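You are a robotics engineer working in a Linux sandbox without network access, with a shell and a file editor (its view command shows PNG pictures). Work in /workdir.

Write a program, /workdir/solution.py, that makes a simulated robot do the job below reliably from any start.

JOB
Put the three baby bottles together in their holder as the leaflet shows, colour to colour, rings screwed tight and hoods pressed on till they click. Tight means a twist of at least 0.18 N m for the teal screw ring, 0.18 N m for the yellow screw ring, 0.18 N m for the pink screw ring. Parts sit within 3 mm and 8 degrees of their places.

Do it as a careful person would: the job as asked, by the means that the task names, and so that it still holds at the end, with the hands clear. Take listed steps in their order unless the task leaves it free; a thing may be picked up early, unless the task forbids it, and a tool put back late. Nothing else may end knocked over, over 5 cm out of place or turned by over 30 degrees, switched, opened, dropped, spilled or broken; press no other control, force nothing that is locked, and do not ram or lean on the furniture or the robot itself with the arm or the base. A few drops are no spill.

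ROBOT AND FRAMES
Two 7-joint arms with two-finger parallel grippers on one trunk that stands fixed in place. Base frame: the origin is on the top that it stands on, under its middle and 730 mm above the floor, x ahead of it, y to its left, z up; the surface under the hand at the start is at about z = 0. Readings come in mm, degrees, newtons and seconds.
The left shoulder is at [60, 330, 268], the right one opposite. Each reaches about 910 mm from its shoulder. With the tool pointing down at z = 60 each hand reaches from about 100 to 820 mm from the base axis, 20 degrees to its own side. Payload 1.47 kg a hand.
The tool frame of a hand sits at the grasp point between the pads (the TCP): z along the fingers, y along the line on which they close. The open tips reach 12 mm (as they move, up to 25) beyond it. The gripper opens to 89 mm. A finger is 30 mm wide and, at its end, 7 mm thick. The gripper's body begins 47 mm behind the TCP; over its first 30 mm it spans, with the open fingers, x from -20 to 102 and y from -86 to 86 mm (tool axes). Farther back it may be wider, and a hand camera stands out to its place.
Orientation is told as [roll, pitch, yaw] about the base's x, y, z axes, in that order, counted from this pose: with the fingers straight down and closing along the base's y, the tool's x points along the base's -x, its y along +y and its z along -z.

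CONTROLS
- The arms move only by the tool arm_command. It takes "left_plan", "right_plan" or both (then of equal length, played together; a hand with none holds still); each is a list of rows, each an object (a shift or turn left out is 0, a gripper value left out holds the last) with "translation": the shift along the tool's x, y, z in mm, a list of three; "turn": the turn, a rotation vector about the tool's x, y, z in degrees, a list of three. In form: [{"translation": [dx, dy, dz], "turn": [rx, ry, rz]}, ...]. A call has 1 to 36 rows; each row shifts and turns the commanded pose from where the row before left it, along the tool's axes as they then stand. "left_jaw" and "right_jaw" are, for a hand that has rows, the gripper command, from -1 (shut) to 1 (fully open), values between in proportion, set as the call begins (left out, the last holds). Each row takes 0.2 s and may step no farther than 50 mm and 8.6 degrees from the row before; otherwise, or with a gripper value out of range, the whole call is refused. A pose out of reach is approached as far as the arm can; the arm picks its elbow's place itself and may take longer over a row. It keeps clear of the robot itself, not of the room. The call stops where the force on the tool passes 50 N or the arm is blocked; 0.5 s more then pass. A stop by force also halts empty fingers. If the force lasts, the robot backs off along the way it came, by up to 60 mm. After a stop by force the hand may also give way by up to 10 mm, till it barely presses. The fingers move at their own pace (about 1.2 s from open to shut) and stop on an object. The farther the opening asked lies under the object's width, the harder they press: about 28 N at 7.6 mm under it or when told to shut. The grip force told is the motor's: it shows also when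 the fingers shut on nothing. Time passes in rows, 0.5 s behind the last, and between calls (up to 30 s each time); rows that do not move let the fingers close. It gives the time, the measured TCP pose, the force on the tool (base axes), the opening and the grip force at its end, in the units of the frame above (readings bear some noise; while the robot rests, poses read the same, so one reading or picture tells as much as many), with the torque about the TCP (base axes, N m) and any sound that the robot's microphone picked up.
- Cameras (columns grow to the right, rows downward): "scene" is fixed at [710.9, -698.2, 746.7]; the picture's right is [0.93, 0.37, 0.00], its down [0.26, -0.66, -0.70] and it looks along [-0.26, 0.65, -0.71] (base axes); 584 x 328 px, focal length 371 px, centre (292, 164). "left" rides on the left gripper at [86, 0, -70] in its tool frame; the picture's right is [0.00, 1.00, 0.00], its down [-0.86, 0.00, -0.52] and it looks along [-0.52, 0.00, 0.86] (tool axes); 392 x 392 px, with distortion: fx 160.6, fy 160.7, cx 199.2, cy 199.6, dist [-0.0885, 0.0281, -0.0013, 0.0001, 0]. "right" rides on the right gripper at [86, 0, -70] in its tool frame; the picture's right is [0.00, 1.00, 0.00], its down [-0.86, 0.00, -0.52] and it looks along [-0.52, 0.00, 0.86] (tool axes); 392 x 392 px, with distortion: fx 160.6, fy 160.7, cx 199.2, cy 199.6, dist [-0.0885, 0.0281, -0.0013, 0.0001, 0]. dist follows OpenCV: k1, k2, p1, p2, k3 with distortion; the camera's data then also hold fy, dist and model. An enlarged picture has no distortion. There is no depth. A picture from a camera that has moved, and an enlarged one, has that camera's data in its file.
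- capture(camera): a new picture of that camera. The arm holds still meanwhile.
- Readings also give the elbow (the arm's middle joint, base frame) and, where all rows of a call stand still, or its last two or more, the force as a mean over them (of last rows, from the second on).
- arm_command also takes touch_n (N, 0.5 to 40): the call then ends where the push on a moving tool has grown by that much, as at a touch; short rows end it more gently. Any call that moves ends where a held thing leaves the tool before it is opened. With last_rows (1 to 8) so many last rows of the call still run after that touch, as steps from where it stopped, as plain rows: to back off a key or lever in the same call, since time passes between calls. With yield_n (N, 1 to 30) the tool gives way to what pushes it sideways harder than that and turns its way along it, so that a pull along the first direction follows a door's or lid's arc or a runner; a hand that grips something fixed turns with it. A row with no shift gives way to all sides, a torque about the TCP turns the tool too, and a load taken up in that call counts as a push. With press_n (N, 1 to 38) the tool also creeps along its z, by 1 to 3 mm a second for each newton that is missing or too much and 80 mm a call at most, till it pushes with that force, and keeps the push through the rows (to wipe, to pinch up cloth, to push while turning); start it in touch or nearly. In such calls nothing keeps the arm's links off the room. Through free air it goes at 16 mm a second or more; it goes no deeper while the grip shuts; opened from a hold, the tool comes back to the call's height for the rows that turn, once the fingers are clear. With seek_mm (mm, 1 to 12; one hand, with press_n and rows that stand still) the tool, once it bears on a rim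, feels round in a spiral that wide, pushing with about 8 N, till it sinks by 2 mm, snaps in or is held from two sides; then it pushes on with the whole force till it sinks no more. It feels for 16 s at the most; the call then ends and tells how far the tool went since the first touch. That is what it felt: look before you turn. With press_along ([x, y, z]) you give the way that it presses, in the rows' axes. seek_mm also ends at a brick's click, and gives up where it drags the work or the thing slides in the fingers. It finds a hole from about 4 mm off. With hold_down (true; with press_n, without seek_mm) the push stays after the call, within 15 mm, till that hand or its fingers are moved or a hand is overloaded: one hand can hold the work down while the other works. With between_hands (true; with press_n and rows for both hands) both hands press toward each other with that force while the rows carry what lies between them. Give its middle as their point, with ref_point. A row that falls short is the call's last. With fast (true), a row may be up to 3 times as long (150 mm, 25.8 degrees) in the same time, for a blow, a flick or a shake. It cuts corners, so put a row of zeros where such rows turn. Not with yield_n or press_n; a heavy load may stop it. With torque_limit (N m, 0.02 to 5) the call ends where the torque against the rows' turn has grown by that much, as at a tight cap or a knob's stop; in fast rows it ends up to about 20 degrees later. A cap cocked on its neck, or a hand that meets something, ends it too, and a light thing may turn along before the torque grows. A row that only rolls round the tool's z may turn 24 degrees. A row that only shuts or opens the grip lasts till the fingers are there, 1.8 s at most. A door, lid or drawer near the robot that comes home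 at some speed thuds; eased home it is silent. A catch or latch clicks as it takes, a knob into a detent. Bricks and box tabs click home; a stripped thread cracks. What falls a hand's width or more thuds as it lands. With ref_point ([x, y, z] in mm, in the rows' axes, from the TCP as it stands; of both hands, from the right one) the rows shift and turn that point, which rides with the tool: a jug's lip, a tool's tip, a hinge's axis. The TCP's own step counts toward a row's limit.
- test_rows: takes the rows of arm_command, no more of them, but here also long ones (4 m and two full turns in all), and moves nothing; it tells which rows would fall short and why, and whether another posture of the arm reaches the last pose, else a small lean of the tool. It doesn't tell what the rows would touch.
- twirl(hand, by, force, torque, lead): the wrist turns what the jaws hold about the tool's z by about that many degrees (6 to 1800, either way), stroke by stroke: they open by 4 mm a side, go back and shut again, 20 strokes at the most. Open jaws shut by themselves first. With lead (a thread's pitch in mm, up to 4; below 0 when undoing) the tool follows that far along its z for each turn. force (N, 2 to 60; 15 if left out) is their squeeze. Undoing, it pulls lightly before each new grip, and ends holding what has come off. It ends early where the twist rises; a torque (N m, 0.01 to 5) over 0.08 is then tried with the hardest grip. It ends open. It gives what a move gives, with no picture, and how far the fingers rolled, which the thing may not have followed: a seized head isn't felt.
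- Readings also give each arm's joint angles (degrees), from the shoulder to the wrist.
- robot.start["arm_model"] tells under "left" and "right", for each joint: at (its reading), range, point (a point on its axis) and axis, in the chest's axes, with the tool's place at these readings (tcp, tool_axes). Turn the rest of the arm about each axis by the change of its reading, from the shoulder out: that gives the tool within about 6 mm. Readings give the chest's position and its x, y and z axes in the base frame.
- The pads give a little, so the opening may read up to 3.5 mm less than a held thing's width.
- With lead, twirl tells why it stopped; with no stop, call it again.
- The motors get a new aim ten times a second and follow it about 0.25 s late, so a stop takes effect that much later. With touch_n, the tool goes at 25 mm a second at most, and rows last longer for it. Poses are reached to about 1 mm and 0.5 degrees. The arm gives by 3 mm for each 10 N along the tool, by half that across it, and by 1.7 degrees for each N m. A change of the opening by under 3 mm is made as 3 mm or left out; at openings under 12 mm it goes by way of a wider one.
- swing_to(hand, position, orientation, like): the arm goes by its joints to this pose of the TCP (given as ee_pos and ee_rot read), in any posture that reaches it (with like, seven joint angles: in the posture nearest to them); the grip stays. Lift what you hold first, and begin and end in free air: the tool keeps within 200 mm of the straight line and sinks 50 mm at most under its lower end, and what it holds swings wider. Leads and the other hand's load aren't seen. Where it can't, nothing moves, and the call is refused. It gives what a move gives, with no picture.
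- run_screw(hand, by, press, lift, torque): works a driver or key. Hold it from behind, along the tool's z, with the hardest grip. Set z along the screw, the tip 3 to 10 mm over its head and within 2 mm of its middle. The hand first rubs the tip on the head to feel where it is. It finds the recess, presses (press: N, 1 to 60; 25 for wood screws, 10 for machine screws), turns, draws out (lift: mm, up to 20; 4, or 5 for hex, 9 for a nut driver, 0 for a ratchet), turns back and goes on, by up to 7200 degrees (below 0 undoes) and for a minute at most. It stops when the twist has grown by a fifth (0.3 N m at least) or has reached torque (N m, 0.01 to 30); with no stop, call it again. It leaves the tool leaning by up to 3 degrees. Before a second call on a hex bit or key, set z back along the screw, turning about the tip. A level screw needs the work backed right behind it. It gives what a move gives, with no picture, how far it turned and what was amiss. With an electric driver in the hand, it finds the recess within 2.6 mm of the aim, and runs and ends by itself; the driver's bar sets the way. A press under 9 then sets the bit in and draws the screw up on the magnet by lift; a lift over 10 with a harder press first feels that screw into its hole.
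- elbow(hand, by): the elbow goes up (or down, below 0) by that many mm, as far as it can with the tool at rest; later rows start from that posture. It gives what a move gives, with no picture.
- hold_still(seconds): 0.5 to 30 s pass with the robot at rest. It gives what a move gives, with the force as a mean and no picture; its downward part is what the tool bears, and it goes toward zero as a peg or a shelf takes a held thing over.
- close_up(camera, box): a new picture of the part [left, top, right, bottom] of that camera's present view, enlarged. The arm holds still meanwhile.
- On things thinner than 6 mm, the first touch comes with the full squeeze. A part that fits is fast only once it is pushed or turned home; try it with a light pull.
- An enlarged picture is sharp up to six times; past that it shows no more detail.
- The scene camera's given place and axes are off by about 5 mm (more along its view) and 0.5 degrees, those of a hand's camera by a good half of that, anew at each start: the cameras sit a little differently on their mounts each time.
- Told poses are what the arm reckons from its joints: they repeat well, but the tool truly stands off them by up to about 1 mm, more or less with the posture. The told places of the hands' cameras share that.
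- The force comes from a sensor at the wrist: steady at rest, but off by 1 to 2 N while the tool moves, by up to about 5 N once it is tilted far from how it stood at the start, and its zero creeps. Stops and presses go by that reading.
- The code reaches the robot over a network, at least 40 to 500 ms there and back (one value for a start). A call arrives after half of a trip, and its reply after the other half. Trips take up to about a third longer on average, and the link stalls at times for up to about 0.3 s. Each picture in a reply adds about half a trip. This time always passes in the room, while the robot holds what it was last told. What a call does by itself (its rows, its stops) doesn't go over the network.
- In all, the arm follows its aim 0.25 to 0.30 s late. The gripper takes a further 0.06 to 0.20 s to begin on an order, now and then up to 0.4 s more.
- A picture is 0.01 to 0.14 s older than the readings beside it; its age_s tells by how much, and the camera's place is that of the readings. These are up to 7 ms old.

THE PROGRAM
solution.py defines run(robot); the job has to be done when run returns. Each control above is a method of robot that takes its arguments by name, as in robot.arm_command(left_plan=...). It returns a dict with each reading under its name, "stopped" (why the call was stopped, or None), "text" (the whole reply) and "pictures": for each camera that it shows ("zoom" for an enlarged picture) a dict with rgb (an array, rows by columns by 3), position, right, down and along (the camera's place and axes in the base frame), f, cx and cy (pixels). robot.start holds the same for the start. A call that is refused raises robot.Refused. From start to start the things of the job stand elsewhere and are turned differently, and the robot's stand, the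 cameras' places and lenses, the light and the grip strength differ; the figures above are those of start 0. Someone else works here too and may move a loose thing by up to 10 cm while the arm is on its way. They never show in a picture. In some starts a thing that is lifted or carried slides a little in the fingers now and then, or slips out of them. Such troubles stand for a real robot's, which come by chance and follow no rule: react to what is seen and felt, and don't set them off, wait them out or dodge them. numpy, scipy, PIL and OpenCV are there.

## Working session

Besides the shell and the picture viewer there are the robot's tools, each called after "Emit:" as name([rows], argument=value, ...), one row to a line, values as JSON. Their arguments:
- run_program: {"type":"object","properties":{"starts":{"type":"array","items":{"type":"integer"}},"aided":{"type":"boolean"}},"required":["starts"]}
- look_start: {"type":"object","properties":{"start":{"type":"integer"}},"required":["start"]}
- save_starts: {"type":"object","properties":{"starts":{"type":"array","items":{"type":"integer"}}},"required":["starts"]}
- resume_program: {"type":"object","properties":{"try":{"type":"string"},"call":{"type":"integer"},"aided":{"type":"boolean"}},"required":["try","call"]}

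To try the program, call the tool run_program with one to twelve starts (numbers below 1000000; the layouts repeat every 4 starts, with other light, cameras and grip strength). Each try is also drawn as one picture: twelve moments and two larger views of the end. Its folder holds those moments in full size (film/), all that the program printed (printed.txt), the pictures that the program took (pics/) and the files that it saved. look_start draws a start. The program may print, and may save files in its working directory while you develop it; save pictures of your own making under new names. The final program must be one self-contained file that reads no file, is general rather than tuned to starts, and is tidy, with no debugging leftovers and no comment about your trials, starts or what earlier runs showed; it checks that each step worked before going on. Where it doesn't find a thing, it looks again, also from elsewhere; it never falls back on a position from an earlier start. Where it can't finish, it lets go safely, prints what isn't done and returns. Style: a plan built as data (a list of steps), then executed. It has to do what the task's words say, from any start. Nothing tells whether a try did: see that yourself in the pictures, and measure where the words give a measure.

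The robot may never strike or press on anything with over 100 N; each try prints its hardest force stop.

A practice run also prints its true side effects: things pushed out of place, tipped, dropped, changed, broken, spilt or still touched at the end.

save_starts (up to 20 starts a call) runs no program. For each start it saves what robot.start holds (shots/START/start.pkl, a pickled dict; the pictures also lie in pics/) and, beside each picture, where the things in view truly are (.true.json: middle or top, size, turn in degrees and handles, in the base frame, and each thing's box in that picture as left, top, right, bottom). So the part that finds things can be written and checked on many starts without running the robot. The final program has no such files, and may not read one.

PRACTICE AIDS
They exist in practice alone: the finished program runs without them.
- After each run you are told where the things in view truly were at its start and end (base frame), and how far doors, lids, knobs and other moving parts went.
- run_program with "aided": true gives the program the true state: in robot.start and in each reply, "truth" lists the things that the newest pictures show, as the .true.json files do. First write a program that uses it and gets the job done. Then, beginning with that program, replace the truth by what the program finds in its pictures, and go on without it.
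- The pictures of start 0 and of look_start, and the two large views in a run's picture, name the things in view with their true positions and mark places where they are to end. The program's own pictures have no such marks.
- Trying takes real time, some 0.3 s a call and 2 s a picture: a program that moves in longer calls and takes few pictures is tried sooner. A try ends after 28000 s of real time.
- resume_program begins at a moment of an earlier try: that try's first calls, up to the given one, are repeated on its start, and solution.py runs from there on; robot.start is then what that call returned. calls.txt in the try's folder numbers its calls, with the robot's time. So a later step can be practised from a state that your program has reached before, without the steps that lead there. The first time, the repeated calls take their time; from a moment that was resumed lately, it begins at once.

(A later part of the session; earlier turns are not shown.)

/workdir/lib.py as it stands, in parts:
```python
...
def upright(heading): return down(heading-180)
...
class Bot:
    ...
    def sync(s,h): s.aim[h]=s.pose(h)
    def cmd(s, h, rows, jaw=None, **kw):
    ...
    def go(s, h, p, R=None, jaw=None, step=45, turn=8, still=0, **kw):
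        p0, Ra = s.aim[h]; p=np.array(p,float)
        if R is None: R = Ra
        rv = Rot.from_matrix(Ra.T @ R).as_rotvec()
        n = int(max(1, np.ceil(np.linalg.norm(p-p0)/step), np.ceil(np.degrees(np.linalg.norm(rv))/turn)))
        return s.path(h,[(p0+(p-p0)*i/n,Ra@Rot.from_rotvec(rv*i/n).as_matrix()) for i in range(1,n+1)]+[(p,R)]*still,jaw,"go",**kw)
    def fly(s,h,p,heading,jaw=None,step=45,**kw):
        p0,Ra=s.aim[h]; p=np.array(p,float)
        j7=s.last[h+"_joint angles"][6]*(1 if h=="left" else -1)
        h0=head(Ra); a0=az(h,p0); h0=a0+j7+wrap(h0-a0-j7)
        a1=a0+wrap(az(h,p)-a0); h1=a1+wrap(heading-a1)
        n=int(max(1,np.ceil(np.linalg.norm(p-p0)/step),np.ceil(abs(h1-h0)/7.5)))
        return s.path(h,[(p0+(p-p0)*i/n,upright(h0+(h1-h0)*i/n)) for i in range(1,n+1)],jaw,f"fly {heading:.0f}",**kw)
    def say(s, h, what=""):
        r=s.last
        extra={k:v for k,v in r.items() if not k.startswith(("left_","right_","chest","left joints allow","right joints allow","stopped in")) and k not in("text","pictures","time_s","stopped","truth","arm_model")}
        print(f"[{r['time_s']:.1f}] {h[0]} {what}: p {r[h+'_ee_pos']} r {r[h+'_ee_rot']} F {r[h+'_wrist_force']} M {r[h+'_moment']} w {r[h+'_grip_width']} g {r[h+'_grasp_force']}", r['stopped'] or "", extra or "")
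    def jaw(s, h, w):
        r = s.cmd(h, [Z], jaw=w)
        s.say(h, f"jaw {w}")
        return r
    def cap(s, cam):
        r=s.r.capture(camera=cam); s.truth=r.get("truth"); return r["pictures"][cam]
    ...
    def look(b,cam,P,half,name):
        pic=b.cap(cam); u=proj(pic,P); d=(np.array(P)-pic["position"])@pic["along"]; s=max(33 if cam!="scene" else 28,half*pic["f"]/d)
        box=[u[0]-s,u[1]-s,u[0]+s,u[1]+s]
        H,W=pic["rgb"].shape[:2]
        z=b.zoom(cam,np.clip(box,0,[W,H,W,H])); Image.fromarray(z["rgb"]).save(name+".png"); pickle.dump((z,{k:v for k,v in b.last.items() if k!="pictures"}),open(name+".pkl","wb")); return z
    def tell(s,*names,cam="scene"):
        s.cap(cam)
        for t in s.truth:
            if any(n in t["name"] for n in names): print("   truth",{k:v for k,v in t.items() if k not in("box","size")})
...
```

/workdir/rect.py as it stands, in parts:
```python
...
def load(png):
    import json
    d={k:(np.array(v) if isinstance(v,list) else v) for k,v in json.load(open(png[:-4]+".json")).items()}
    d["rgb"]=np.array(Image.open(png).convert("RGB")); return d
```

```bash
cd /workdir && ls && cat lib.py && cat mk.sh && cat kin.py && cat t3.py
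```

```text
e1.py
e2.py
e3.py
e4.py
e5.py
e6.py
kin.py
lib.py
mk.sh
montage.py
pics
rect.py
runs
shots
show.py
solution.py
start0
t1.py
t2.py
t3.py
import numpy as np, time, pickle
from PIL import Image
from scipy.spatial.transform import Rotation as Rot
R0 = np.diag([-1.0, 1.0, -1.0])
def ori(rpy): return Rot.from_euler("xyz", rpy, degrees=True).as_matrix() @ R0
def rpy(R): return Rot.from_matrix(R @ R0).as_euler("xyz", degrees=True)
def down(yaw): return ori([0,0,yaw])
SH={"left":np.array([60,330.]),"right":np.array([60,-330.])}
def head(R): return np.degrees(np.arctan2(R[1,0],R[0,0]))
def wrap(a): return (a+180)%360-180
def az(h,p): d=np.array(p[:2])-SH[h]; return np.degrees(np.arctan2(d[1],d[0]))
def upright(heading): return down(heading-180)
def proj(pic,P):
    d=np.array(P,float)-pic["position"]; z=d@pic["along"]
    x,y=d@pic["right"]/z,d@pic["down"]/z
    if "dist" in pic:
        k1,k2,p1,p2,k3=pic["dist"]; r2=x*x+y*y; g=1+k1*r2+k2*r2*r2
        x,y=x*g+2*p1*x*y+p2*(r2+2*x*x), y*g+p1*(r2+2*y*y)+2*p2*x*y
    return np.array([pic["cx"]+pic["f"]*x,pic["cy"]+pic.get("fy",pic["f"])*y])
Z={"translation":[0,0,0]}
class Bot:
    def __init__(s, robot):
        s.r = robot; s.last = robot.start
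        s.aim={h:s.pose(h) for h in SH}
    def pose(s, h):
        return np.array(s.last[h+"_ee_pos"], float), ori(s.last[h+"_ee_rot"])
    def sync(s,h): s.aim[h]=s.pose(h)
    def cmd(s, h, rows, jaw=None, **kw):
        if jaw is not None: kw[h+"_jaw"]=float(np.clip(jaw/44.5-1,-1,1))
        s.last = r = s.r.arm_command(**{h+"_plan": rows}, **kw)
        p,R=s.aim[h]
        for w in rows:
            p=p+R@np.array(w.get("translation",[0,0,0])); R=R@Rot.from_rotvec(w.get("turn",[0,0,0]),degrees=True).as_matrix()
        s.aim[h]=(p,R)
        if r["stopped"] or "press_n" in kw or "yield_n" in kw or "out of reach" in r["text"]: s.sync(h)
        return r
    def path(s,h,poses,jaw=None,what="",**kw):
        p,R=s.aim[h]; rows=[]
        for q,Q in poses:
            rows.append({"translation":(R.T@(q-p)).tolist(),"turn":Rot.from_matrix(R.T@Q).as_rotvec(degrees=True).tolist()}); p,R=q,Q
        for i in range(0,len(rows),36):
            r=s.cmd(h,rows[i:i+36],jaw,**kw)
            if r["stopped"]: break
        s.say(h,f"{what} {np.round(p,1)}"); return r
    def go(s, h, p, R=None, jaw=None, step=45, turn=8, still=0, **kw):
        p0, Ra = s.aim[h]; p=np.array(p,float)
        if R is None: R = Ra
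        rv = Rot.from_matrix(Ra.T @ R).as_rotvec()
        n = int(max(1, np.ceil(np.linalg.norm(p-p0)/step), np.ceil(np.degrees(np.linalg.norm(rv))/turn)))
        return s.path(h,[(p0+(p-p0)*i/n,Ra@Rot.from_rotvec(rv*i/n).as_matrix()) for i in range(1,n+1)]+[(p,R)]*still,jaw,"go",**kw)
    def fly(s,h,p,heading,jaw=None,step=45,**kw):
        p0,Ra=s.aim[h]; p=np.array(p,float)
        j7=s.last[h+"_joint angles"][6]*(1 if h=="left" else -1)
        h0=head(Ra); a0=az(h,p0); h0=a0+j7+wrap(h0-a0-j7)
        a1=a0+wrap(az(h,p)-a0); h1=a1+wrap(heading-a1)
        n=int(max(1,np.ceil(np.linalg.norm(p-p0)/step),np.ceil(abs(h1-h0)/7.5)))
        return s.path(h,[(p0+(p-p0)*i/n,upright(h0+(h1-h0)*i/n)) for i in range(1,n+1)],jaw,f"fly {heading:.0f}",**kw)
    def say(s, h, what=""):
        r=s.last
        extra={k:v for k,v in r.items() if not k.startswith(("left_","right_","chest","left joints allow","right joints allow","stopped in")) and k not in("text","pictures","time_s","stopped","truth","arm_model")}
        print(f"[{r['time_s']:.1f}] {h[0]} {what}: p {r[h+'_ee_pos']} r {r[h+'_ee_rot']} F {r[h+'_wrist_force']} M {r[h+'_moment']} w {r[h+'_grip_width']} g {r[h+'_grasp_force']}", r['stopped'] or "", extra or "")
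    def jaw(s, h, w):
        r = s.cmd(h, [Z], jaw=w)
        s.say(h, f"jaw {w}")
        return r
    def cap(s, cam):
        r=s.r.capture(camera=cam); s.truth=r.get("truth"); return r["pictures"][cam]
    def zoom(s, cam, box):
        return s.r.close_up(camera=cam, box=[float(b) for b in box])["pictures"]["zoom"]
    def look(b,cam,P,half,name):
        pic=b.cap(cam); u=proj(pic,P); d=(np.array(P)-pic["position"])@pic["along"]; s=max(33 if cam!="scene" else 28,half*pic["f"]/d)
        box=[u[0]-s,u[1]-s,u[0]+s,u[1]+s]
        H,W=pic["rgb"].shape[:2]
        z=b.zoom(cam,np.clip(box,0,[W,H,W,H])); Image.fromarray(z["rgb"]).save(name+".png"); pickle.dump((z,{k:v for k,v in b.last.items() if k!="pictures"}),open(name+".pkl","wb")); return z
    def tell(s,*names,cam="scene"):
        s.cap(cam)
        for t in s.truth:
            if any(n in t["name"] for n in names): print("   truth",{k:v for k,v in t.items() if k not in("box","size")})
def settle(b,h,p,R,n=3,tol=0.5,**kw):
    for i in range(n):
        b.go(h,p,R,**kw)
        e=b.pose(h)[0]-b.aim[h][0]
        if np.linalg.norm(e)<tol: break
        b.aim[h]=(b.aim[h][0]+e*(1 if np.linalg.norm(e)>1.5 else .7),b.aim[h][1])
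#!/bin/bash
cat lib.py "$1" > solution.py
import numpy as np
def unit(v): v=np.asarray(v,float); return v/np.linalg.norm(v,axis=-1,keepdims=True)
def skew(a): return np.array([[0,-a[2],a[1]],[a[2],0,-a[0]],[-a[1],a[0],0.]])
def hand_balls(w):
    B=[]
    f=w/2
    for s in (1,-1):
        for x in (-8,8):
            for z in (15,3,-9): B.append((x,s*(f+6),z,8))
        B+= [(0,s*(f+9),-24,13),(0,s*(f+24),-38,13),(0,s*(f+39),-53-(w-52)*.4,11),(0,s*54,-72,12)]
    for z,r in ((-70,26),(-100,30),(-130,35)):
        for y in (-26,0,26): B.append((0,y*(1 if z>-120 else .5),z,r))
    B+=[(0,0,-165,42),(-44,0,-92,21),(-44,0,-109,21),(92,0,-82,21),(70,0,-100,10),(50,0,-113,10)]
    return np.array(B,float)
class Arm:
    def __init__(s,start,h):
        m=start["arm_model"][h]; c=np.array(start["chest position"]); A=np.array(start["chest axes"]).T
        s.at=np.array(m["at"]); s.range=np.array(m["range"]); s.P=np.array(m["point"])@A.T+c; s.A=unit(np.array(m["axis"])@A.T)
        s.tcp=A@m["tcp"]+c; s.R=A@np.array(m["tool_axes"]).T
        s.K=[skew(a) for a in s.A]
        P=s.P; B=[]
        def run(l,a,b,r,n):
            for t in np.linspace(0,1,n): B.append((l,a+(b-a)*t,r))
        run(0,P[0]-[0,0,230],P[0],62,5)
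        run(2,P[1],P[2],62,6); run(3,P[3],P[3],70,1)
        k=P[4]+s.A[4]*((P[3]-P[4])@s.A[4])
        run(4,P[3],k,62,2); run(4,k,P[4],52,8)
        j=P[6]+s.A[6]*((P[5]-P[6])@s.A[6])
        run(6,P[5],j,48,3); run(6,j,P[6]+(j-P[6])*.4,42,2)
        s.link=np.array([b[0] for b in B]); s.C=np.array([b[1] for b in B]); s.rad=np.array([b[2] for b in B],float)
    def frames(s,q):
        q=np.atleast_2d(q); n=len(q); R=np.tile(np.eye(3),(n,1,1)); t=np.zeros((n,3)); Rs=[R]; ts=[t]
        for i in range(7):
            a=np.radians(q[:,i]-s.at[i])[:,None,None]; K=s.K[i]
            Q=np.eye(3)+np.sin(a)*K+(1-np.cos(a))*(K@K)
            t=t+(R@(s.P[i]-Q@s.P[i])[...,None])[...,0]; R=R@Q; Rs.append(R); ts.append(t)
        return np.stack(Rs,1),np.stack(ts,1)
    def fk(s,q):
        R,t=s.frames(q); return R[:,7]@s.tcp+t[:,7], R[:,7]@s.R
    def ik(s,p,Rt,q,it=40):
        q=np.array(np.atleast_2d(q),float)
        for _ in range(it):
            R,t=s.frames(q); x=R[:,7]@s.tcp+t[:,7]; X=R[:,7]@s.R
            ax=np.einsum("nkij,kj->nki",R[:,:7],s.A); pt=np.einsum("nkij,kj->nki",R[:,:7],s.P)+t[:,:7]
            J=np.concatenate([np.cross(ax,x[:,None]-pt)/300,ax],2)
            from scipy.spatial.transform import Rotation as Rot
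            e=np.concatenate([(p-x)/300,Rot.from_matrix(Rt@X.transpose(0,2,1)).as_rotvec()],1)
            d=(J@np.linalg.solve(J.transpose(0,2,1)@J+1e-3*np.eye(6),e[...,None]))[...,0]
            d/=np.maximum(1,np.abs(d).max(1,keepdims=True)/.4)
            q=np.clip(q+np.degrees(d),s.range[:,0]+2,s.range[:,1]-2)
        return q,np.linalg.norm(e,axis=1)*300
    def balls(s,q,w=52):
        R,t=s.frames(q)
        C=np.einsum("nkij,kj->nki",R[:,s.link],s.C)+t[:,s.link]
        H=hand_balls(w); x=R[:,7]@s.tcp+t[:,7]; X=R[:,7]@s.R
        return np.concatenate([C,np.einsum("nij,kj->nki",X,H[:,:3])+x[:,None]],1),np.r_[s.rad,H[:,3]]
def gap(C1,r1,C2,r2):
    return (np.linalg.norm(C1[...,:,None,:]-C2[...,None,:,:],axis=-1)-r1[:,None]-r2).min((-1,-2))
import pickle,json,time
from kin import *
from lib import *
def tilted(heading,lean): return upright(heading)@Rot.from_euler("y",lean,degrees=True).as_matrix()
rng=np.random.default_rng(0)
def sols(a,p,R,n=150):
    q0=rng.uniform(a.range[:,0]*.8,a.range[:,1]*.8,(n,7)); q,e=a.ik(p,R,q0,50)
    return q[e<1]
np.set_printoptions(suppress=True,precision=0,linewidth=200)
for s in range(4):
    d=pickle.load(open(f"shots/{s}/start.pkl","rb")); A={h:Arm(d,h) for h in SH}
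    t=[t for t in json.load(open(f"shots/{s}/pics/000_scene.true.json"))["things"] if "holder" in t["name"]][0]
    f=t["yaw"]-90; v=np.array([-np.sin(np.radians(f)),np.cos(np.radians(f))])
    for k in (-1,0,1):
        c=np.array(t["centre"][:2])+86*k*v
        for hold,turn in (("left","right"),("right","left")):
            best=None
            qt,e=A[turn].ik(np.r_[c,127],upright(f+180),[0,0,0,100,0,70,140 if turn=="left" else -140])
            qt=sols(A[turn],np.r_[c,127],upright(f+180),200); qt=qt[(np.abs(qt[:,2])<40)&(np.abs(qt[:,4])<50)&(np.abs(qt[:,0])<100)]
            qt=qt[np.argsort(np.abs(qt[:,2]))[:1]]
            if not len(qt): print(s,k,hold,"no turn"); continue
            Ct,rt=A[turn].balls(qt)
            for tilt in (30,35):
                R=tilted(f,-(90-tilt)); p=np.r_[c,66]-12*R[:,2]
                q=sols(A[hold],p,R)
                if not len(q): print(s,k,hold,tilt,"none"); continue
                C,r=A[hold].balls(q); n=len(A[hold].rad)
                g=gap(C[:,:n],r[:n],Ct,rt); gh=gap(C[:,n:],r[n:],Ct,rt); low=(C[:,11:n,2]-r[11:n]).min(1)
                i=np.argmax(np.minimum(g,low-150+40))
                print(s,k,hold,tilt,"n",len(q),"armgap %.0f handgap %.0f low %.0f"%(g[i],gh[i],low[i]),q[i],"turner",qt[0])
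```

```bash
cd /workdir && cat rect.py show.py montage.py && ls runs && ls shots/0 shots/0/pics && cat shots/0/pics/000_scene.true.json | head -c 3000
```

```text
import pickle, numpy as np, cv2, sys
from PIL import Image
def rect(pic, c, zr, half=45, s=8, grid=5):
    c=np.array(c,float); d=c[:2]-pic["position"][:2]; d/=np.linalg.norm(d); e=np.array([d[1],-d[0],0])
    us=np.arange(-half,half,1/s); zs=np.arange(zr[1],zr[0],-1/s)
    U,Z=np.meshgrid(us,zs); P=c+U[...,None]*e+Z[...,None]*np.array([0,0,1.])
    D=P-pic["position"]; z=D@pic["along"]
    mx=(pic["cx"]+pic["f"]*(D@pic["right"])/z-0.5).astype(np.float32); my=(pic["cy"]+pic["f"]*(D@pic["down"])/z-0.5).astype(np.float32)
    im=cv2.remap(pic["rgb"],mx,my,cv2.INTER_CUBIC)
    im=(255*(im/255.)**0.7).astype(np.uint8)
    o=im.copy()
    for u in range(-half,half,grid): cv2.line(o,(int((u+half)*s),0),(int((u+half)*s),o.shape[0]),(255,0,0) if u%10==0 else (0,0,255),1)
    for v in range(zr[0],zr[1],grid):
        y=int((zr[1]-v)*s); cv2.line(o,(0,y),(o.shape[1],y),(255,0,0) if v%10==0 else (0,0,255),1)
    im=cv2.addWeighted(im,.7,o,.3,0)
    for v in range(zr[0],zr[1],grid): cv2.putText(im,str(v),(0,int((zr[1]-v)*s)),0,.45,(255,255,0),1)
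    for u in range(-half,half,10): cv2.putText(im,str(u),(int((u+half)*s),12),0,.45,(255,255,0),1)
    return im
if __name__=="__main__":
    ims=[]
    for n,h in [("bottle","right"),("vent","right"),("ring","left"),("hood","left")]:
        pic,st=pickle.load(open(f"runs/005_start1/{n}_side.pkl","rb"))
        ims.append(rect(pic,st[h+"_ee_pos"],(-85,35),40,7))
    Image.fromarray(np.hstack(ims)).save("pics/m.png")
def top(pic, c, z, hx=60, hy=60, s=4, grid=10):
    xs=np.arange(-hx,hx,1/s); ys=np.arange(-hy,hy,1/s)
    Y,X=np.meshgrid(ys,xs); P=np.stack([c[0]+X,c[1]+Y,np.full_like(X,z)],-1)
    D=P-pic["position"]; z=D@pic["along"]; x=(D@pic["right"])/z; y=(D@pic["down"])/z
    if "dist" in pic:
        k1,k2,p1,p2,k3=pic["dist"]; r2=x*x+y*y; g=1+k1*r2+k2*r2*r2
        x,y=x*g+2*p1*x*y+p2*(r2+2*x*x), y*g+p1*(r2+2*y*y)+2*p2*x*y
    mx=(pic["cx"]+pic["f"]*x-0.5).astype(np.float32); my=(pic["cy"]+pic["f"]*y-0.5).astype(np.float32)
    im=cv2.remap(pic["rgb"],mx,my,cv2.INTER_CUBIC); o=im.copy()
    if grid:
        for u in range(-hy,hy,grid): cv2.line(o,(int((u+hy)*s),0),(int((u+hy)*s),o.shape[0]),(255,0,0),1); cv2.putText(o,str(u),(int((u+hy)*s),12),0,.35,(255,255,0),1)
        for u in range(-hx,hx,grid): cv2.line(o,(0,int((u+hx)*s)),(o.shape[1],int((u+hx)*s)),(255,0,0),1); cv2.putText(o,str(u),(0,int((u+hx)*s)),0,.35,(255,255,0),1)
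    return cv2.addWeighted(im,.5,o,.5,0)
def load(png):
    import json
    d={k:(np.array(v) if isinstance(v,list) else v) for k,v in json.load(open(png[:-4]+".json")).items()}
    d["rgb"]=np.array(Image.open(png).convert("RGB")); return d
import sys,re
out=""
for l in open(sys.argv[1]):
    l=l.rstrip()
    m=re.match(r"\s+truth \{'name': '(.*?)', 'centre': (\[.*?\]), 'yaw': (.*?), 'tilt': (.*?), 'foot_top_z': (\[.*?\])",l)
    if m: out+=f" | {m[1].split()[-1]} {m[2].replace('.0','')} y{m[3][:-2]} t{m[4]}"
    else: out+="\n"+l.replace("; the commanded pose is now the measured one","").replace("; the commanded pose now lies on the row's line, as far along as the tool got","")[:260]
print(out)
import sys
from PIL import Image
def montage(files, out, cols=2, scale=1.0):
    ims=[Image.open(f).convert('RGB') for f in files]
    w=max(i.width for i in ims); h=max(i.height for i in ims)
    rows=(len(ims)+cols-1)//cols
    W=Image.new('RGB',(w*cols,h*rows))
    for k,i in enumerate(ims): W.paste(i,((k%cols)*w,(k//cols)*h))
    if scale!=1: W=W.resize((int(W.width*scale),int(W.height*scale)),Image.LANCZOS)
    W.save(out)
if __name__=="__main__":
    montage(sys.argv[4:], sys.argv[1], int(sys.argv[2]), float(sys.argv[3]))
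002_start1
003_start1
004_start1
005_start1
006_start1
007_start1
008_start1
009_start1
010_start1
011_start1
012_start1
013_start1
shots/0:
pics
start.pkl

shots/0/pics:
000_left.json
000_left.png
000_left.true.json
000_right.json
000_right.png
000_right.true.json
000_scene.json
000_scene.png
000_scene.true.json
{"time_s": 0.0, "things": [{"name": "bottle holder", "centre": [439.0, -38.0, 26.0], "size": [260.0, 88.0, 34.0], "yaw": 90.0, "tilt": 0, "foot_top_z": [9.0, 43.0], "box": [249, 125, 317, 206]}, {"name": "teal vented bottle", "centre": [382.0, -337.0, 57.0], "size": [52.0, 52.0, 96.0], "yaw": 90.0, "tilt": 0, "foot_top_z": [9.0, 105.0], "box": [195, 216, 224, 258]}, {"name": "vent tube", "centre": [492.0, -253.0, 43.0], "size": [41.0, 41.0, 67.0], "yaw": 90.0, "tilt": 0, "foot_top_z": [9.0, 76.0], "box": [262, 211, 281, 228]}, {"name": "bottle nipple", "centre": [365.0, 178.0, 29.0], "size": [41.0, 41.0, 39.0], "yaw": 90.0, "tilt": 0, "foot_top_z": [9.0, 48.0], "box": [283, 105, 296, 119]}, {"name": "yellow vented bottle", "centre": [381.0, -422.0, 57.0], "size": [52.0, 52.0, 96.0], "yaw": 90.0, "tilt": 0, "foot_top_z": [9.0, 105.0], "box": [172, 249, 204, 292]}, {"name": "vent tube", "centre": [492.0, -338.0, 43.0], "size": [41.0, 41.0, 67.0], "yaw": 90.0, "tilt": 0, "foot_top_z": [9.0, 76.0], "box": [245, 241, 265, 259]}, {"name": "bottle nipple", "centre": [366.0, 263.0, 29.0], "size": [41.0, 41.0, 39.0], "yaw": 90.0, "tilt": 0, "foot_top_z": [9.0, 48.0], "box": [293, 90, 305, 104]}, {"name": "pink vented bottle", "centre": [382.0, -252.0, 57.0], "size": [52.0, 52.0, 96.0], "yaw": 90.0, "tilt": 0, "foot_top_z": [9.0, 105.0], "box": [215, 188, 241, 228]}, {"name": "vent tube", "centre": [491.0, -423.0, 43.0], "size": [41.0, 41.0, 67.0], "yaw": 90.0, "tilt": 0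, "foot_top_z": [9.0, 76.0], "box": [225, 276, 246, 297]}, {"name": "bottle nipple", "centre": [366.0, 348.0, 29.0], "size": [41.0, 41.0, 39.0], "yaw": 90.0, "tilt": 0, "foot_top_z": [9.0, 48.0], "box": [302, 77, 314, 90]}, {"name": "teal screw ring", "centre": [451.0, 347.0, 20.0], "size": [53.0, 53.0, 21.0], "yaw": 0.0, "tilt": 0, "foot_top_z": [9.0, 30.0], "box": [324, 83, 340, 97]}, {"name": "teal bottle hood", "centre": [540.0, 176.0, 33.0], "size": [54.0, 54.0, 48.0], "yaw": 0.0, "tilt": 0, "foot_top_z": [9.0, 57.0], "box": [334, 112, 353, 134]}, {"name": "yellow screw ring", "centre": [450.0, 177.0, 20.0], "size": [53.0, 53.0, 21.0], "yaw": 0.0, "tilt": 0, "foot_top_z": [9.0, 30.0], "box": [307, 112, 324, 127]}, {"name": "yellow bottle hood", "centre": [541.0, 261.0, 33.0], "size": [54.0, 54.0, 48.0], "yaw": 0.0, "tilt": 0, "foot_top_z": [9.0, 57.0], "box": [342, 97, 360, 118]}, {"name": "pink screw ring", "centre": [451.0, 262.0, 20.0], "size": [53.0, 53.0, 21.0], "yaw": 0.0, "tilt": 0, "foot_top_z": [9.0, 30.0], "box": [316, 97, 332, 111]}, {"name": "pink bottle hood", "centre": [541.0, 346.0, 33.0], "size": [54.0, 54.0, 48.0], "yaw": 0.0, "tilt": 0, "foot_top_z": [9.0, 57.0], "box": [349, 83, 367, 103]}]}
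```

View /workdir/start0/pics/000_scene.png

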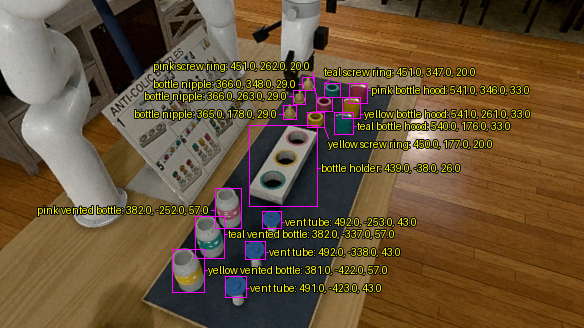

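```bash
cd /workdir && cat e5.py e6.py | head -120; python show.py runs/011_start1/printed.txt | tail -30; tail -5 runs/011_start1/calls.txt; python -c "
import pickle
d=pickle.load(open('shots/1/start.pkl','rb')); print(d['text']); print(d['arm_model'])"
```

```text
def run(robot):
    b = Bot(robot); h="left"
    b.go(h,b.aim[h][0]+[0,0,20]); b.sync(h)
    settle(b,h,[431.5,17,127],upright(0))
    b.jaw(h,44)
    b.cmd(h,[Z]*8,press_n=8); b.say(h,"press")
    for P,n in ((8,14),(15,5),(25,5)):
        for i in range(n):
            r=b.cmd(h,[{"turn":[0,0,2.5]}]*4+[Z]*2,press_n=P,hold_down=True); b.say(h,f"turn {P}")
            b.tell("yellow screw","yellow vent")
def run(robot):
    b = Bot(robot)
    b.fly("right",[520,-200,300],0,jaw=52)
    b.fly("left",[520,400,380],90)
    b.go("left",[520,330,400],upright(90)@Rot.from_euler("y",-60,degrees=True).as_matrix())
    b.look("left",[520,-200,390],170,"side")
    b.fly("right",[520,-200,300],-90)
    b.look("left",[520,-200,390],170,"back")
    b.fly("right",[520,-200,300],90)
    b.look("left",[520,-200,390],170,"front")
    b.jaw("right",89)
    b.look("left",[520,-200,390],170,"front_open")
    b.fly("right",[520,-200,300],0)
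    b.look("left",[560,-200,390],80,"side2")

[142.8] l jaw 62: p [432.2, 17.3, 131.9] r [0.0, 0.1, 60.2] F [0.2, 0.4, 0.4] M [-0.07, 0.01, 0.0] w 61.6 g 0.1
[145.0] l back: p [431.3, 18.4, 128.2] r [0.2, 0.0, -179.8] F [0.5, 0.3, 0.1] M [-0.05, 0.06, -0.01] w 61.6 g 0.0
[146.6] l jaw 44: p [431.4, 18.3, 128.6] r [0.2, 0.0, 180.0] F [0.4, 0.1, 0.6] M [-0.04, 0.04, -0.01] w 52.8 g 22.9
[148.8] l turn: p [432.5, 17.5, 127.9] r [-0.1, 0.0, 120.3] F [-0.3, 1.5, 7.3] M [0.03, -0.04, 0.01] w 52.8 g 22.7 | bottle [433, 17, 63] y78 t1 | ring [433, 16, 116] y-179 t1
[151.7] l turn: p [433.1, 17.3, 127.3] r [-0.3, 0.1, 60.0] F [0.0, 1.4, 8.7] M [-0.11, -0.01, 0.01] w 52.8 g 22.7 | bottle [433, 17, 63] y76 t0 | ring [433, 16, 115] y121 t1
[154.6] l turn: p [432.8, 16.3, 126.8] r [-0.3, -0.3, 0.0] F [2.0, -0.8, 6.0] M [-0.21, 0.0, 0.04] w 52.8 g 23.1 | bottle [432, 17, 63] y74 t0 | ring [432, 16, 115] y61 t1
[157.3] l jaw 62: p [432.7, 16.5, 126.8] r [-0.3, -0.2, 0.0] F [0.4, 0.3, -0.1] M [-0.05, 0.05, 0.0] w 61.9 g 0.2
[160.1] l back: p [430.5, 18.1, 121.8] r [0.0, -0.2, 180.0] F [0.2, 0.4, 0.0] M [-0.07, 0.02, 0.01] w 61.9 g 0.2
[162.5] l jaw 44: p [430.8, 18.1, 122.2] r [-0.1, -0.2, -180.0] F [0.1, 0.0, 0.0] M [-0.02, -0.01, 0.0] w 52.8 g 27.4
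[164.7] l turn: p [432.3, 17.7, 121.5] r [-0.3, 0.2, 120.4] F [-0.5, 1.7, 7.1] M [0.13, 0.06, 0.02] w 52.8 g 27.3 | bottle [433, 17, 63] y72 t1 | ring [433, 16, 114] y1 t1
[167.6] l turn: p [433.1, 17.4, 120.9] r [-0.3, 0.2, 60.0] F [0.6, 0.5, 6.3] M [-0.11, -0.04, 0.04] w 52.8 g 27.4 | bottle [433, 16, 63] y70 t1 | ring [432, 16, 114] y-59 t1
[170.5] l turn: p [432.8, 16.1, 120.7] r [-0.2, -0.1, 0.0] F [1.5, 0.6, 6.5] M [-0.09, -0.02, 0.03] w 52.8 g 27.5 | bottle [432, 16, 63] y68 t1 | ring [431, 16, 113] y-119 t1
[173.0] l jaw 62: p [432.6, 16.4, 120.6] r [-0.4, -0.1, -0.2] F [-0.1, 0.5, -0.3] M [-0.09, -0.03, 0.0] w 62.3 g 0.0
[175.9] l back: p [430.7, 17.7, 116.1] r [0.1, -0.2, -179.9] F [0.0, 0.5, -0.4] M [-0.08, 0.01, 0.0] w 62.3 g 0.1
[178.1] l jaw 44: p [430.8, 17.8, 116.1] r [0.1, -0.2, -179.9] F [0.3, 0.1, -0.2] M [-0.03, 0.03, 0.0] w 52.4 g 27.7
[180.3] l turn: p [432.6, 17.4, 115.1] r [-0.2, 0.2, 120.2] F [-0.6, 1.3, 6.7] M [0.05, 0.02, 0.03] w 52.4 g 27.8 | bottle [433, 16, 63] y65 t1 | ring [434, 16, 113] y-179 t1
[183.2] l turn: p [432.9, 16.8, 114.7] r [-0.4, 0.1, 60.3] F [0.2, 1.8, 10.4] M [-0.15, 0.13, 0.03] w 52.4 g 27.5 | bottle [433, 16, 63] y63 t1 | ring [432, 15, 112] y121 t1
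[186.1] l turn: p [433.1, 16.1, 114.1] r [-0.5, -0.1, 0.1] F [0.8, -0.7, 8.4] M [-0.18, 0.12, 0.04] w 52.4 g 27.5 | bottle [432, 16, 63] y62 t1 | ring [432, 16, 112] y61 t1
[188.7] l jaw 62: p [433.0, 16.2, 114.2] r [-0.5, -0.1, 0.0] F [0.3, 0.3, 0.2] M [-0.05, 0.02, 0.0] w 62.3 g 0.0
[191.5] l back: p [430.6, 18.3, 109.2] r [0.1, -0.4, -179.8] F [-0.1, 0.2, 0.2] M [-0.02, -0.04, 0.0] w 62.3 g 0.0
[193.7] l jaw 44: p [430.8, 17.5, 109.9] r [0.1, -0.3, 180.0] F [0.1, -0.2, 0.2] M [0.03, -0.01, 0.0] w 52.4 g 27.1
[196.2] l turn: p [431.9, 18.0, 109.9] r [-0.2, -0.1, 138.5] F [-0.3, 0.1, 0.2] M [-0.08, 0.04, 0.0] w 52.4 g 27.1 stopped in row 5 (left hand): the torque grew by the amount asked | bottle [433, 18, 63] y21 t1 | ring [433, 17, 112] y19 t1
[198.9] l hold: p [432.2, 18.1, 109.8] r [-0.3, -0.1, 138.5] F [0.0, 0.3, 0.1] M [-0.1, 0.01, 0.0] w 52.4 g 27.2
118 196.2 s arm_command
119 196.7 s capture
120 198.9 s hold_still
121 199.4 s capture
122 200.0 s close_up
time_s: 0.0
left_ee_pos: [407.7, 522.1, 286.7]
left_ee_rot: [0.0, 0.0, 0.0]
left_wrist_force: [0.0, 0.0, 0.0]
left_moment: [0.0, 0.0, 0.0]
left_grip_width: 88.9
left_grasp_force: 0.0
left_joint angles: [-55.7, -17.2, 23.6, 123.3, 7.1, 72.7, 144.8]
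left_elbow: [54.1, 283.8, 562.1]
right_ee_pos: [461.9, 28.5, 347.4]
right_ee_rot: [0.0, 0.0, 0.0]
right_wrist_force: [0.0, 0.0, 0.0]
right_moment: [0.0, 0.0, 0.0]
right_grip_width: 88.9
right_grasp_force: 0.1
right_joint angles: [36.5, 12.7, 6.2, 81.7, -1.4, 85.7, -137.4]
right_elbow: [149.1, -257.0, 542.1]
chest position: [0.1, 0.0, 267.8]
chest axes: [[1.0, 0.0, 0.0], [0.0, 1.0, 0.0], [0.0, 0.0, 1.0]]
{'left': {'at': [-55.73, -17.21, 23.6, 123.3, 7.12, 72.69, 144.79], 'range': [[-175.0, 175.0], [-116.0, 118.0], [-175.0, 175.0], [-3.0, 181.0], [-175.0, 175.0], [-95.0, 178.0], [-175.0, 175.0]], 'point': [[60.0, 330.0, 0.0], [60.0, 330.0, 0.0], [11.2, 258.4, 279.9], [54.4, 284.5, 294.2], [345.8, 478.4, 265.5], [345.8, 478.4, 265.5], [407.9, 522.2, 168.5]], 'axis': [[0.0, 0.0, -1.0], [-0.8264, 0.563, 0.0], [0.1666, 0.2445, -0.9552], [-0.5419, 0.832, 0.1185], [-0.7799, -0.5504, 0.2979], [-0.5766, 0.8171, 0.0002], [0.0004, 0.0001, 1.0]], 'slides': [False, False, False, False, False, False, False], 'tcp': [407.8, 522.2, 18.7], 'tool_axes': [[-1.0, 0.0001, 0.0004], [0.0001, 1.0, -0.0001], [-0.0004, -0.0001, -1.0]]}, 'right': {'at': [36.47, 12.66, 6.23, 81.68, -1.36, 85.73, -137.38], 'range': [[-175.0, 175.0], [-116.0, 118.0], [-175.0, 175.0], [-3.0, 181.0], [-175.0, 175.0], [-95.0, 178.0], [-175.0, 175.0]], 'point': [[60.0, -330.0, 0.0], [60.0, -330.0, 0.0], [111.6, -291.8, 285.9], [149.2, -257.0, 274.5], [405.9, -23.0, 326.2], [405.9, -23.0, 326.2], [461.8, 28.5, 229.2]], 'axis': [[0.0, 0.0, 1.0], [-0.5944, 0.8042, 0.0], [0.1763, 0.1303, 0.9757], [-0.676, 0.7365, 0.0238], [0.7335, 0.6756, -0.0744], [-0.6775, 0.7355, 0.0001], [-0.0001, 0.0001, -1.0]], 'slides': [False, False, False, False, False, False, False], 'tcp': [461.8, 28.5, 79.4], 'tool_axes': [[-1.0, -0.0005, 0.0001],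 [-0.0005, 1.0, 0.0001], [-0.0001, 0.0001, -1.0]]}}
```

```bash
cd /workdir && cat > e7.py <<'EOF'
def tilted(heading,lean): return upright(heading)@Rot.from_euler("y",lean,degrees=True).as_matrix()
def J(b): print("   J",b.last["left_joint angles"],b.last["left_elbow"],b.last["right_joint angles"],b.last["right_elbow"]); print("   T",[l for l in b.last["text"].split("\n") if "reach" in l or "clear" in l])
def run(robot):
    b = Bot(robot); h="left"; g="right"
    J(b); b.say(g)
    b.go(h,b.aim[h][0]+[0,0,90],jaw=66); b.sync(h)
    b.fly(h,[431.5,17,220],-155); J(b)
    b.fly(g,[560,-200,260],0,jaw=72); J(b)
    R=tilted(0,-55); c=np.array([431.5,17.5,66]); p=c-12*R[:,2]
    b.go(g,p-90*R[:,2]+[0,-60,40],R); J(b)
    b.go(g,p-70*R[:,2],R); J(b)
    b.cap("scene"); b.cap("right")
    b.go(g,p,R,step=10,touch_n=8); J(b)
    b.cap("scene"); b.cap("right"); b.cap("left")
    b.jaw(g,44)
    b.tell("yellow screw","yellow vent","holder")
    b.go(h,[431.5,17.5,160]); J(b)
    b.go(h,[431.5,17.5,127],step=8,touch_n=8); J(b)
    b.look("scene",[431,17,100],120,"two")
    b.jaw(h,44); b.say(g)
    for i in range(10):
        b.cmd(h,[{"turn":[0,0,3]}]*2+[Z]*2); b.say(h,"turn"); b.say(g); b.tell("yellow screw","yellow vent")
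    J(b)
EOF
./mk.sh e7.py
```

```text
(no output)
```

Emit:
resume_program(try="runs/011_start1", call=116, aided=true)

```text
start 1: the program ran to its end; ended at 248 s after 38 calls; force stops 0; side effects: wb ring yellow is still touched; wj bottles leaflet is still touched; picture: runs/014_start1/film.png
truly, at the start (base frame, mm): bottle holder middle [431.0, 17.0, 26.0], turned 91.0 degrees; teal vented bottle middle [379.0, -283.0, 57.0], turned 91.0 degrees; vent tube middle [489.0, -197.0, 43.0], turned 91.0 degrees; bottle nipple middle [354.0, 232.0, 29.0], turned 91.0 degrees; yellow vented bottle middle [380.0, -368.0, 57.0], turned 91.0 degrees; vent tube middle [489.0, -282.0, 43.0], turned 91.0 degrees; bottle nipple middle [353.0, 317.0, 29.0], turned 91.0 degrees; pink vented bottle middle [379.0, -198.0, 57.0], turned 91.0 degrees; vent tube middle [490.0, -367.0, 43.0], turned 91.0 degrees; bottle nipple middle [352.0, 402.0, 29.0], turned 91.0 degrees; teal screw ring middle [437.0, 402.0, 20.0], turned 1.0 degrees; teal bottle hood middle [529.0, 233.0, 33.0], turned 1.0 degrees; yellow screw ring middle [439.0, 232.0, 20.0], turned 1.0 degrees; yellow bottle hood middle [528.0, 318.0, 33.0], turned 1.0 degrees; pink screw ring middle [438.0, 317.0, 20.0], turned 1.0 degrees; pink bottle hood middle [527.0, 403.0, 33.0], turned 1.0 degrees
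truly, at the end (base frame, mm): bottle holder middle [431.0, 17.0, 26.0], turned 91.0 degrees; teal vented bottle middle [352.0, -182.0, 57.0], turned 129.0 degrees; vent tube middle [489.0, -197.0, 43.0], turned 91.0 degrees; bottle nipple middle [432.0, 17.0, 135.0], turned 8.0 degrees; yellow vented bottle middle [432.0, 17.0, 63.0], turned 2.0 degrees; bottle nipple middle [353.0, 317.0, 29.0], turned 91.0 degrees; pink vented bottle middle [282.0, -58.0, 26.0], turned -178.0 degrees; bottle nipple middle [352.0, 402.0, 29.0], turned 91.0 degrees; teal screw ring middle [437.0, 402.0, 20.0], turned 1.0 degrees; teal bottle hood middle [529.0, 233.0, 33.0], turned 1.0 degrees; yellow screw ring middle [432.0, 17.0, 112.0], turned 1.0 degrees; yellow bottle hood middle [528.0, 318.0, 33.0], turned 1.0 degrees; pink screw ring middle [438.0, 317.0, 20.0], turned 1.0 degrees; pink bottle hood middle [527.0, 403.0, 33.0], turned 1.0 degrees; grey project board middle [471.0, 18.0, 23.0], turned 91.0 degrees; baby bottle leaflet middle [160.0, -18.0, 133.0], turned 90.0 degrees
 {'name': 'yellow screw ring', 'centre': [432.0, 17.0, 112.0], 'yaw': 19.0, 'tilt': 1, 'foot_top_z': [101.0, 123.0]}
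[242.1] l turn: p [431.3, 17.5, 127.7] r [0.0, 0.1, -22.8] F [0.4, -0.3, -0.1] M [-0.02, 0.01, 0.0] w 52.4 g 27.2  {'the right upper arm leant on something, up to 44 N': '', 'hardest press of base, trunk or arm so far': '54 N', 'stops so far': 3}
[242.1] r : p [479.8, -21.9, 125.9] r [-0.4, -49.1, -179.9] F [-0.1, -0.2, 0.8] M [0.01, -0.07, -0.04] w 44.1 g 0.0  {'the right upper arm leant on something, up to 44 N': '', 'hardest press of base, trunk or arm so far': '54 N', 'stops so far': 3}
   truth {'name': 'yellow vented bottle', 'centre': [432.0, 17.0, 63.0], 'yaw': 14.0, 'tilt': 0, 'foot_top_z': [15.0, 112.0]}
   truth {'name': 'yellow screw ring', 'centre': [432.0, 17.0, 112.0], 'yaw': 13.0, 'tilt': 0, 'foot_top_z': [101.0, 123.0]}
[244.5] l turn: p [431.7, 16.9, 127.7] r [0.1, 0.2, -29.1] F [0.1, 0.6, -0.2] M [0.03, 0.02, 0.02] w 52.4 g 27.3  {'the right upper arm leant on something, up to 44 N': '', 'hardest press of base, trunk or arm so far': '54 N', 'stops so far': 3}
[244.5] r : p [479.8, -22.0, 125.9] r [-0.4, -49.1, -179.9] F [0.2, -0.2, 1.0] M [0.01, -0.06, -0.02] w 44.1 g 0.0  {'the right upper arm leant on something, up to 44 N': '', 'hardest press of base, trunk or arm so far': '54 N', 'stops so far': 3}
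   truth {'name': 'yellow vented bottle', 'centre': [432.0, 17.0, 63.0], 'yaw': 8.0, 'tilt': 0, 'foot_top_z': [15.0, 111.0]}
   truth {'name': 'yellow screw ring', 'centre': [432.0, 17.0, 112.0], 'yaw': 7.0, 'tilt': 0, 'foot_top_z': [101.0, 122.0]}
[247.0] l turn: p [431.3, 17.2, 127.7] r [-0.1, -0.1, -34.9] F [0.2, 0.2, 0.1] M [-0.06, 0.01, 0.01] w 52.4 g 26.9  {'the right upper arm leant on something, up to 44 N': '', 'hardest press of base, trunk or arm so far': '54 N', 'stops so far': 3}
[247.0] r : p [479.7, -21.9, 125.9] r [-0.5, -49.1, -179.9] F [-0.1, -0.2, 0.9] M [0.01, -0.09, -0.04] w 44.1 g 0.1  {'the right upper arm leant on something, up to 44 N': '', 'hardest press of base, trunk or arm so far': '54 N', 'stops so far': 3}
   truth {'name': 'yellow vented bottle', 'centre': [432.0, 17.0, 63.0], 'yaw': 2.0, 'tilt': 0, 'foot_top_z': [15.0, 111.0]}
   truth {'name': 'yellow screw ring', 'centre': [432.0, 17.0, 112.0], 'yaw': 1.0, 'tilt': 0, 'foot_top_z': [101.0, 123.0]}
   J [8.0, 12.1, 33.2, 121.9, -8.8, 48.1, -168.5] [159.0, 287.0, 545.0] [19.3, 58.1, 13.7, 52.6, 12.9, 113.0, 31.7] [316.2, -226.9, 378.9]
   T []
```

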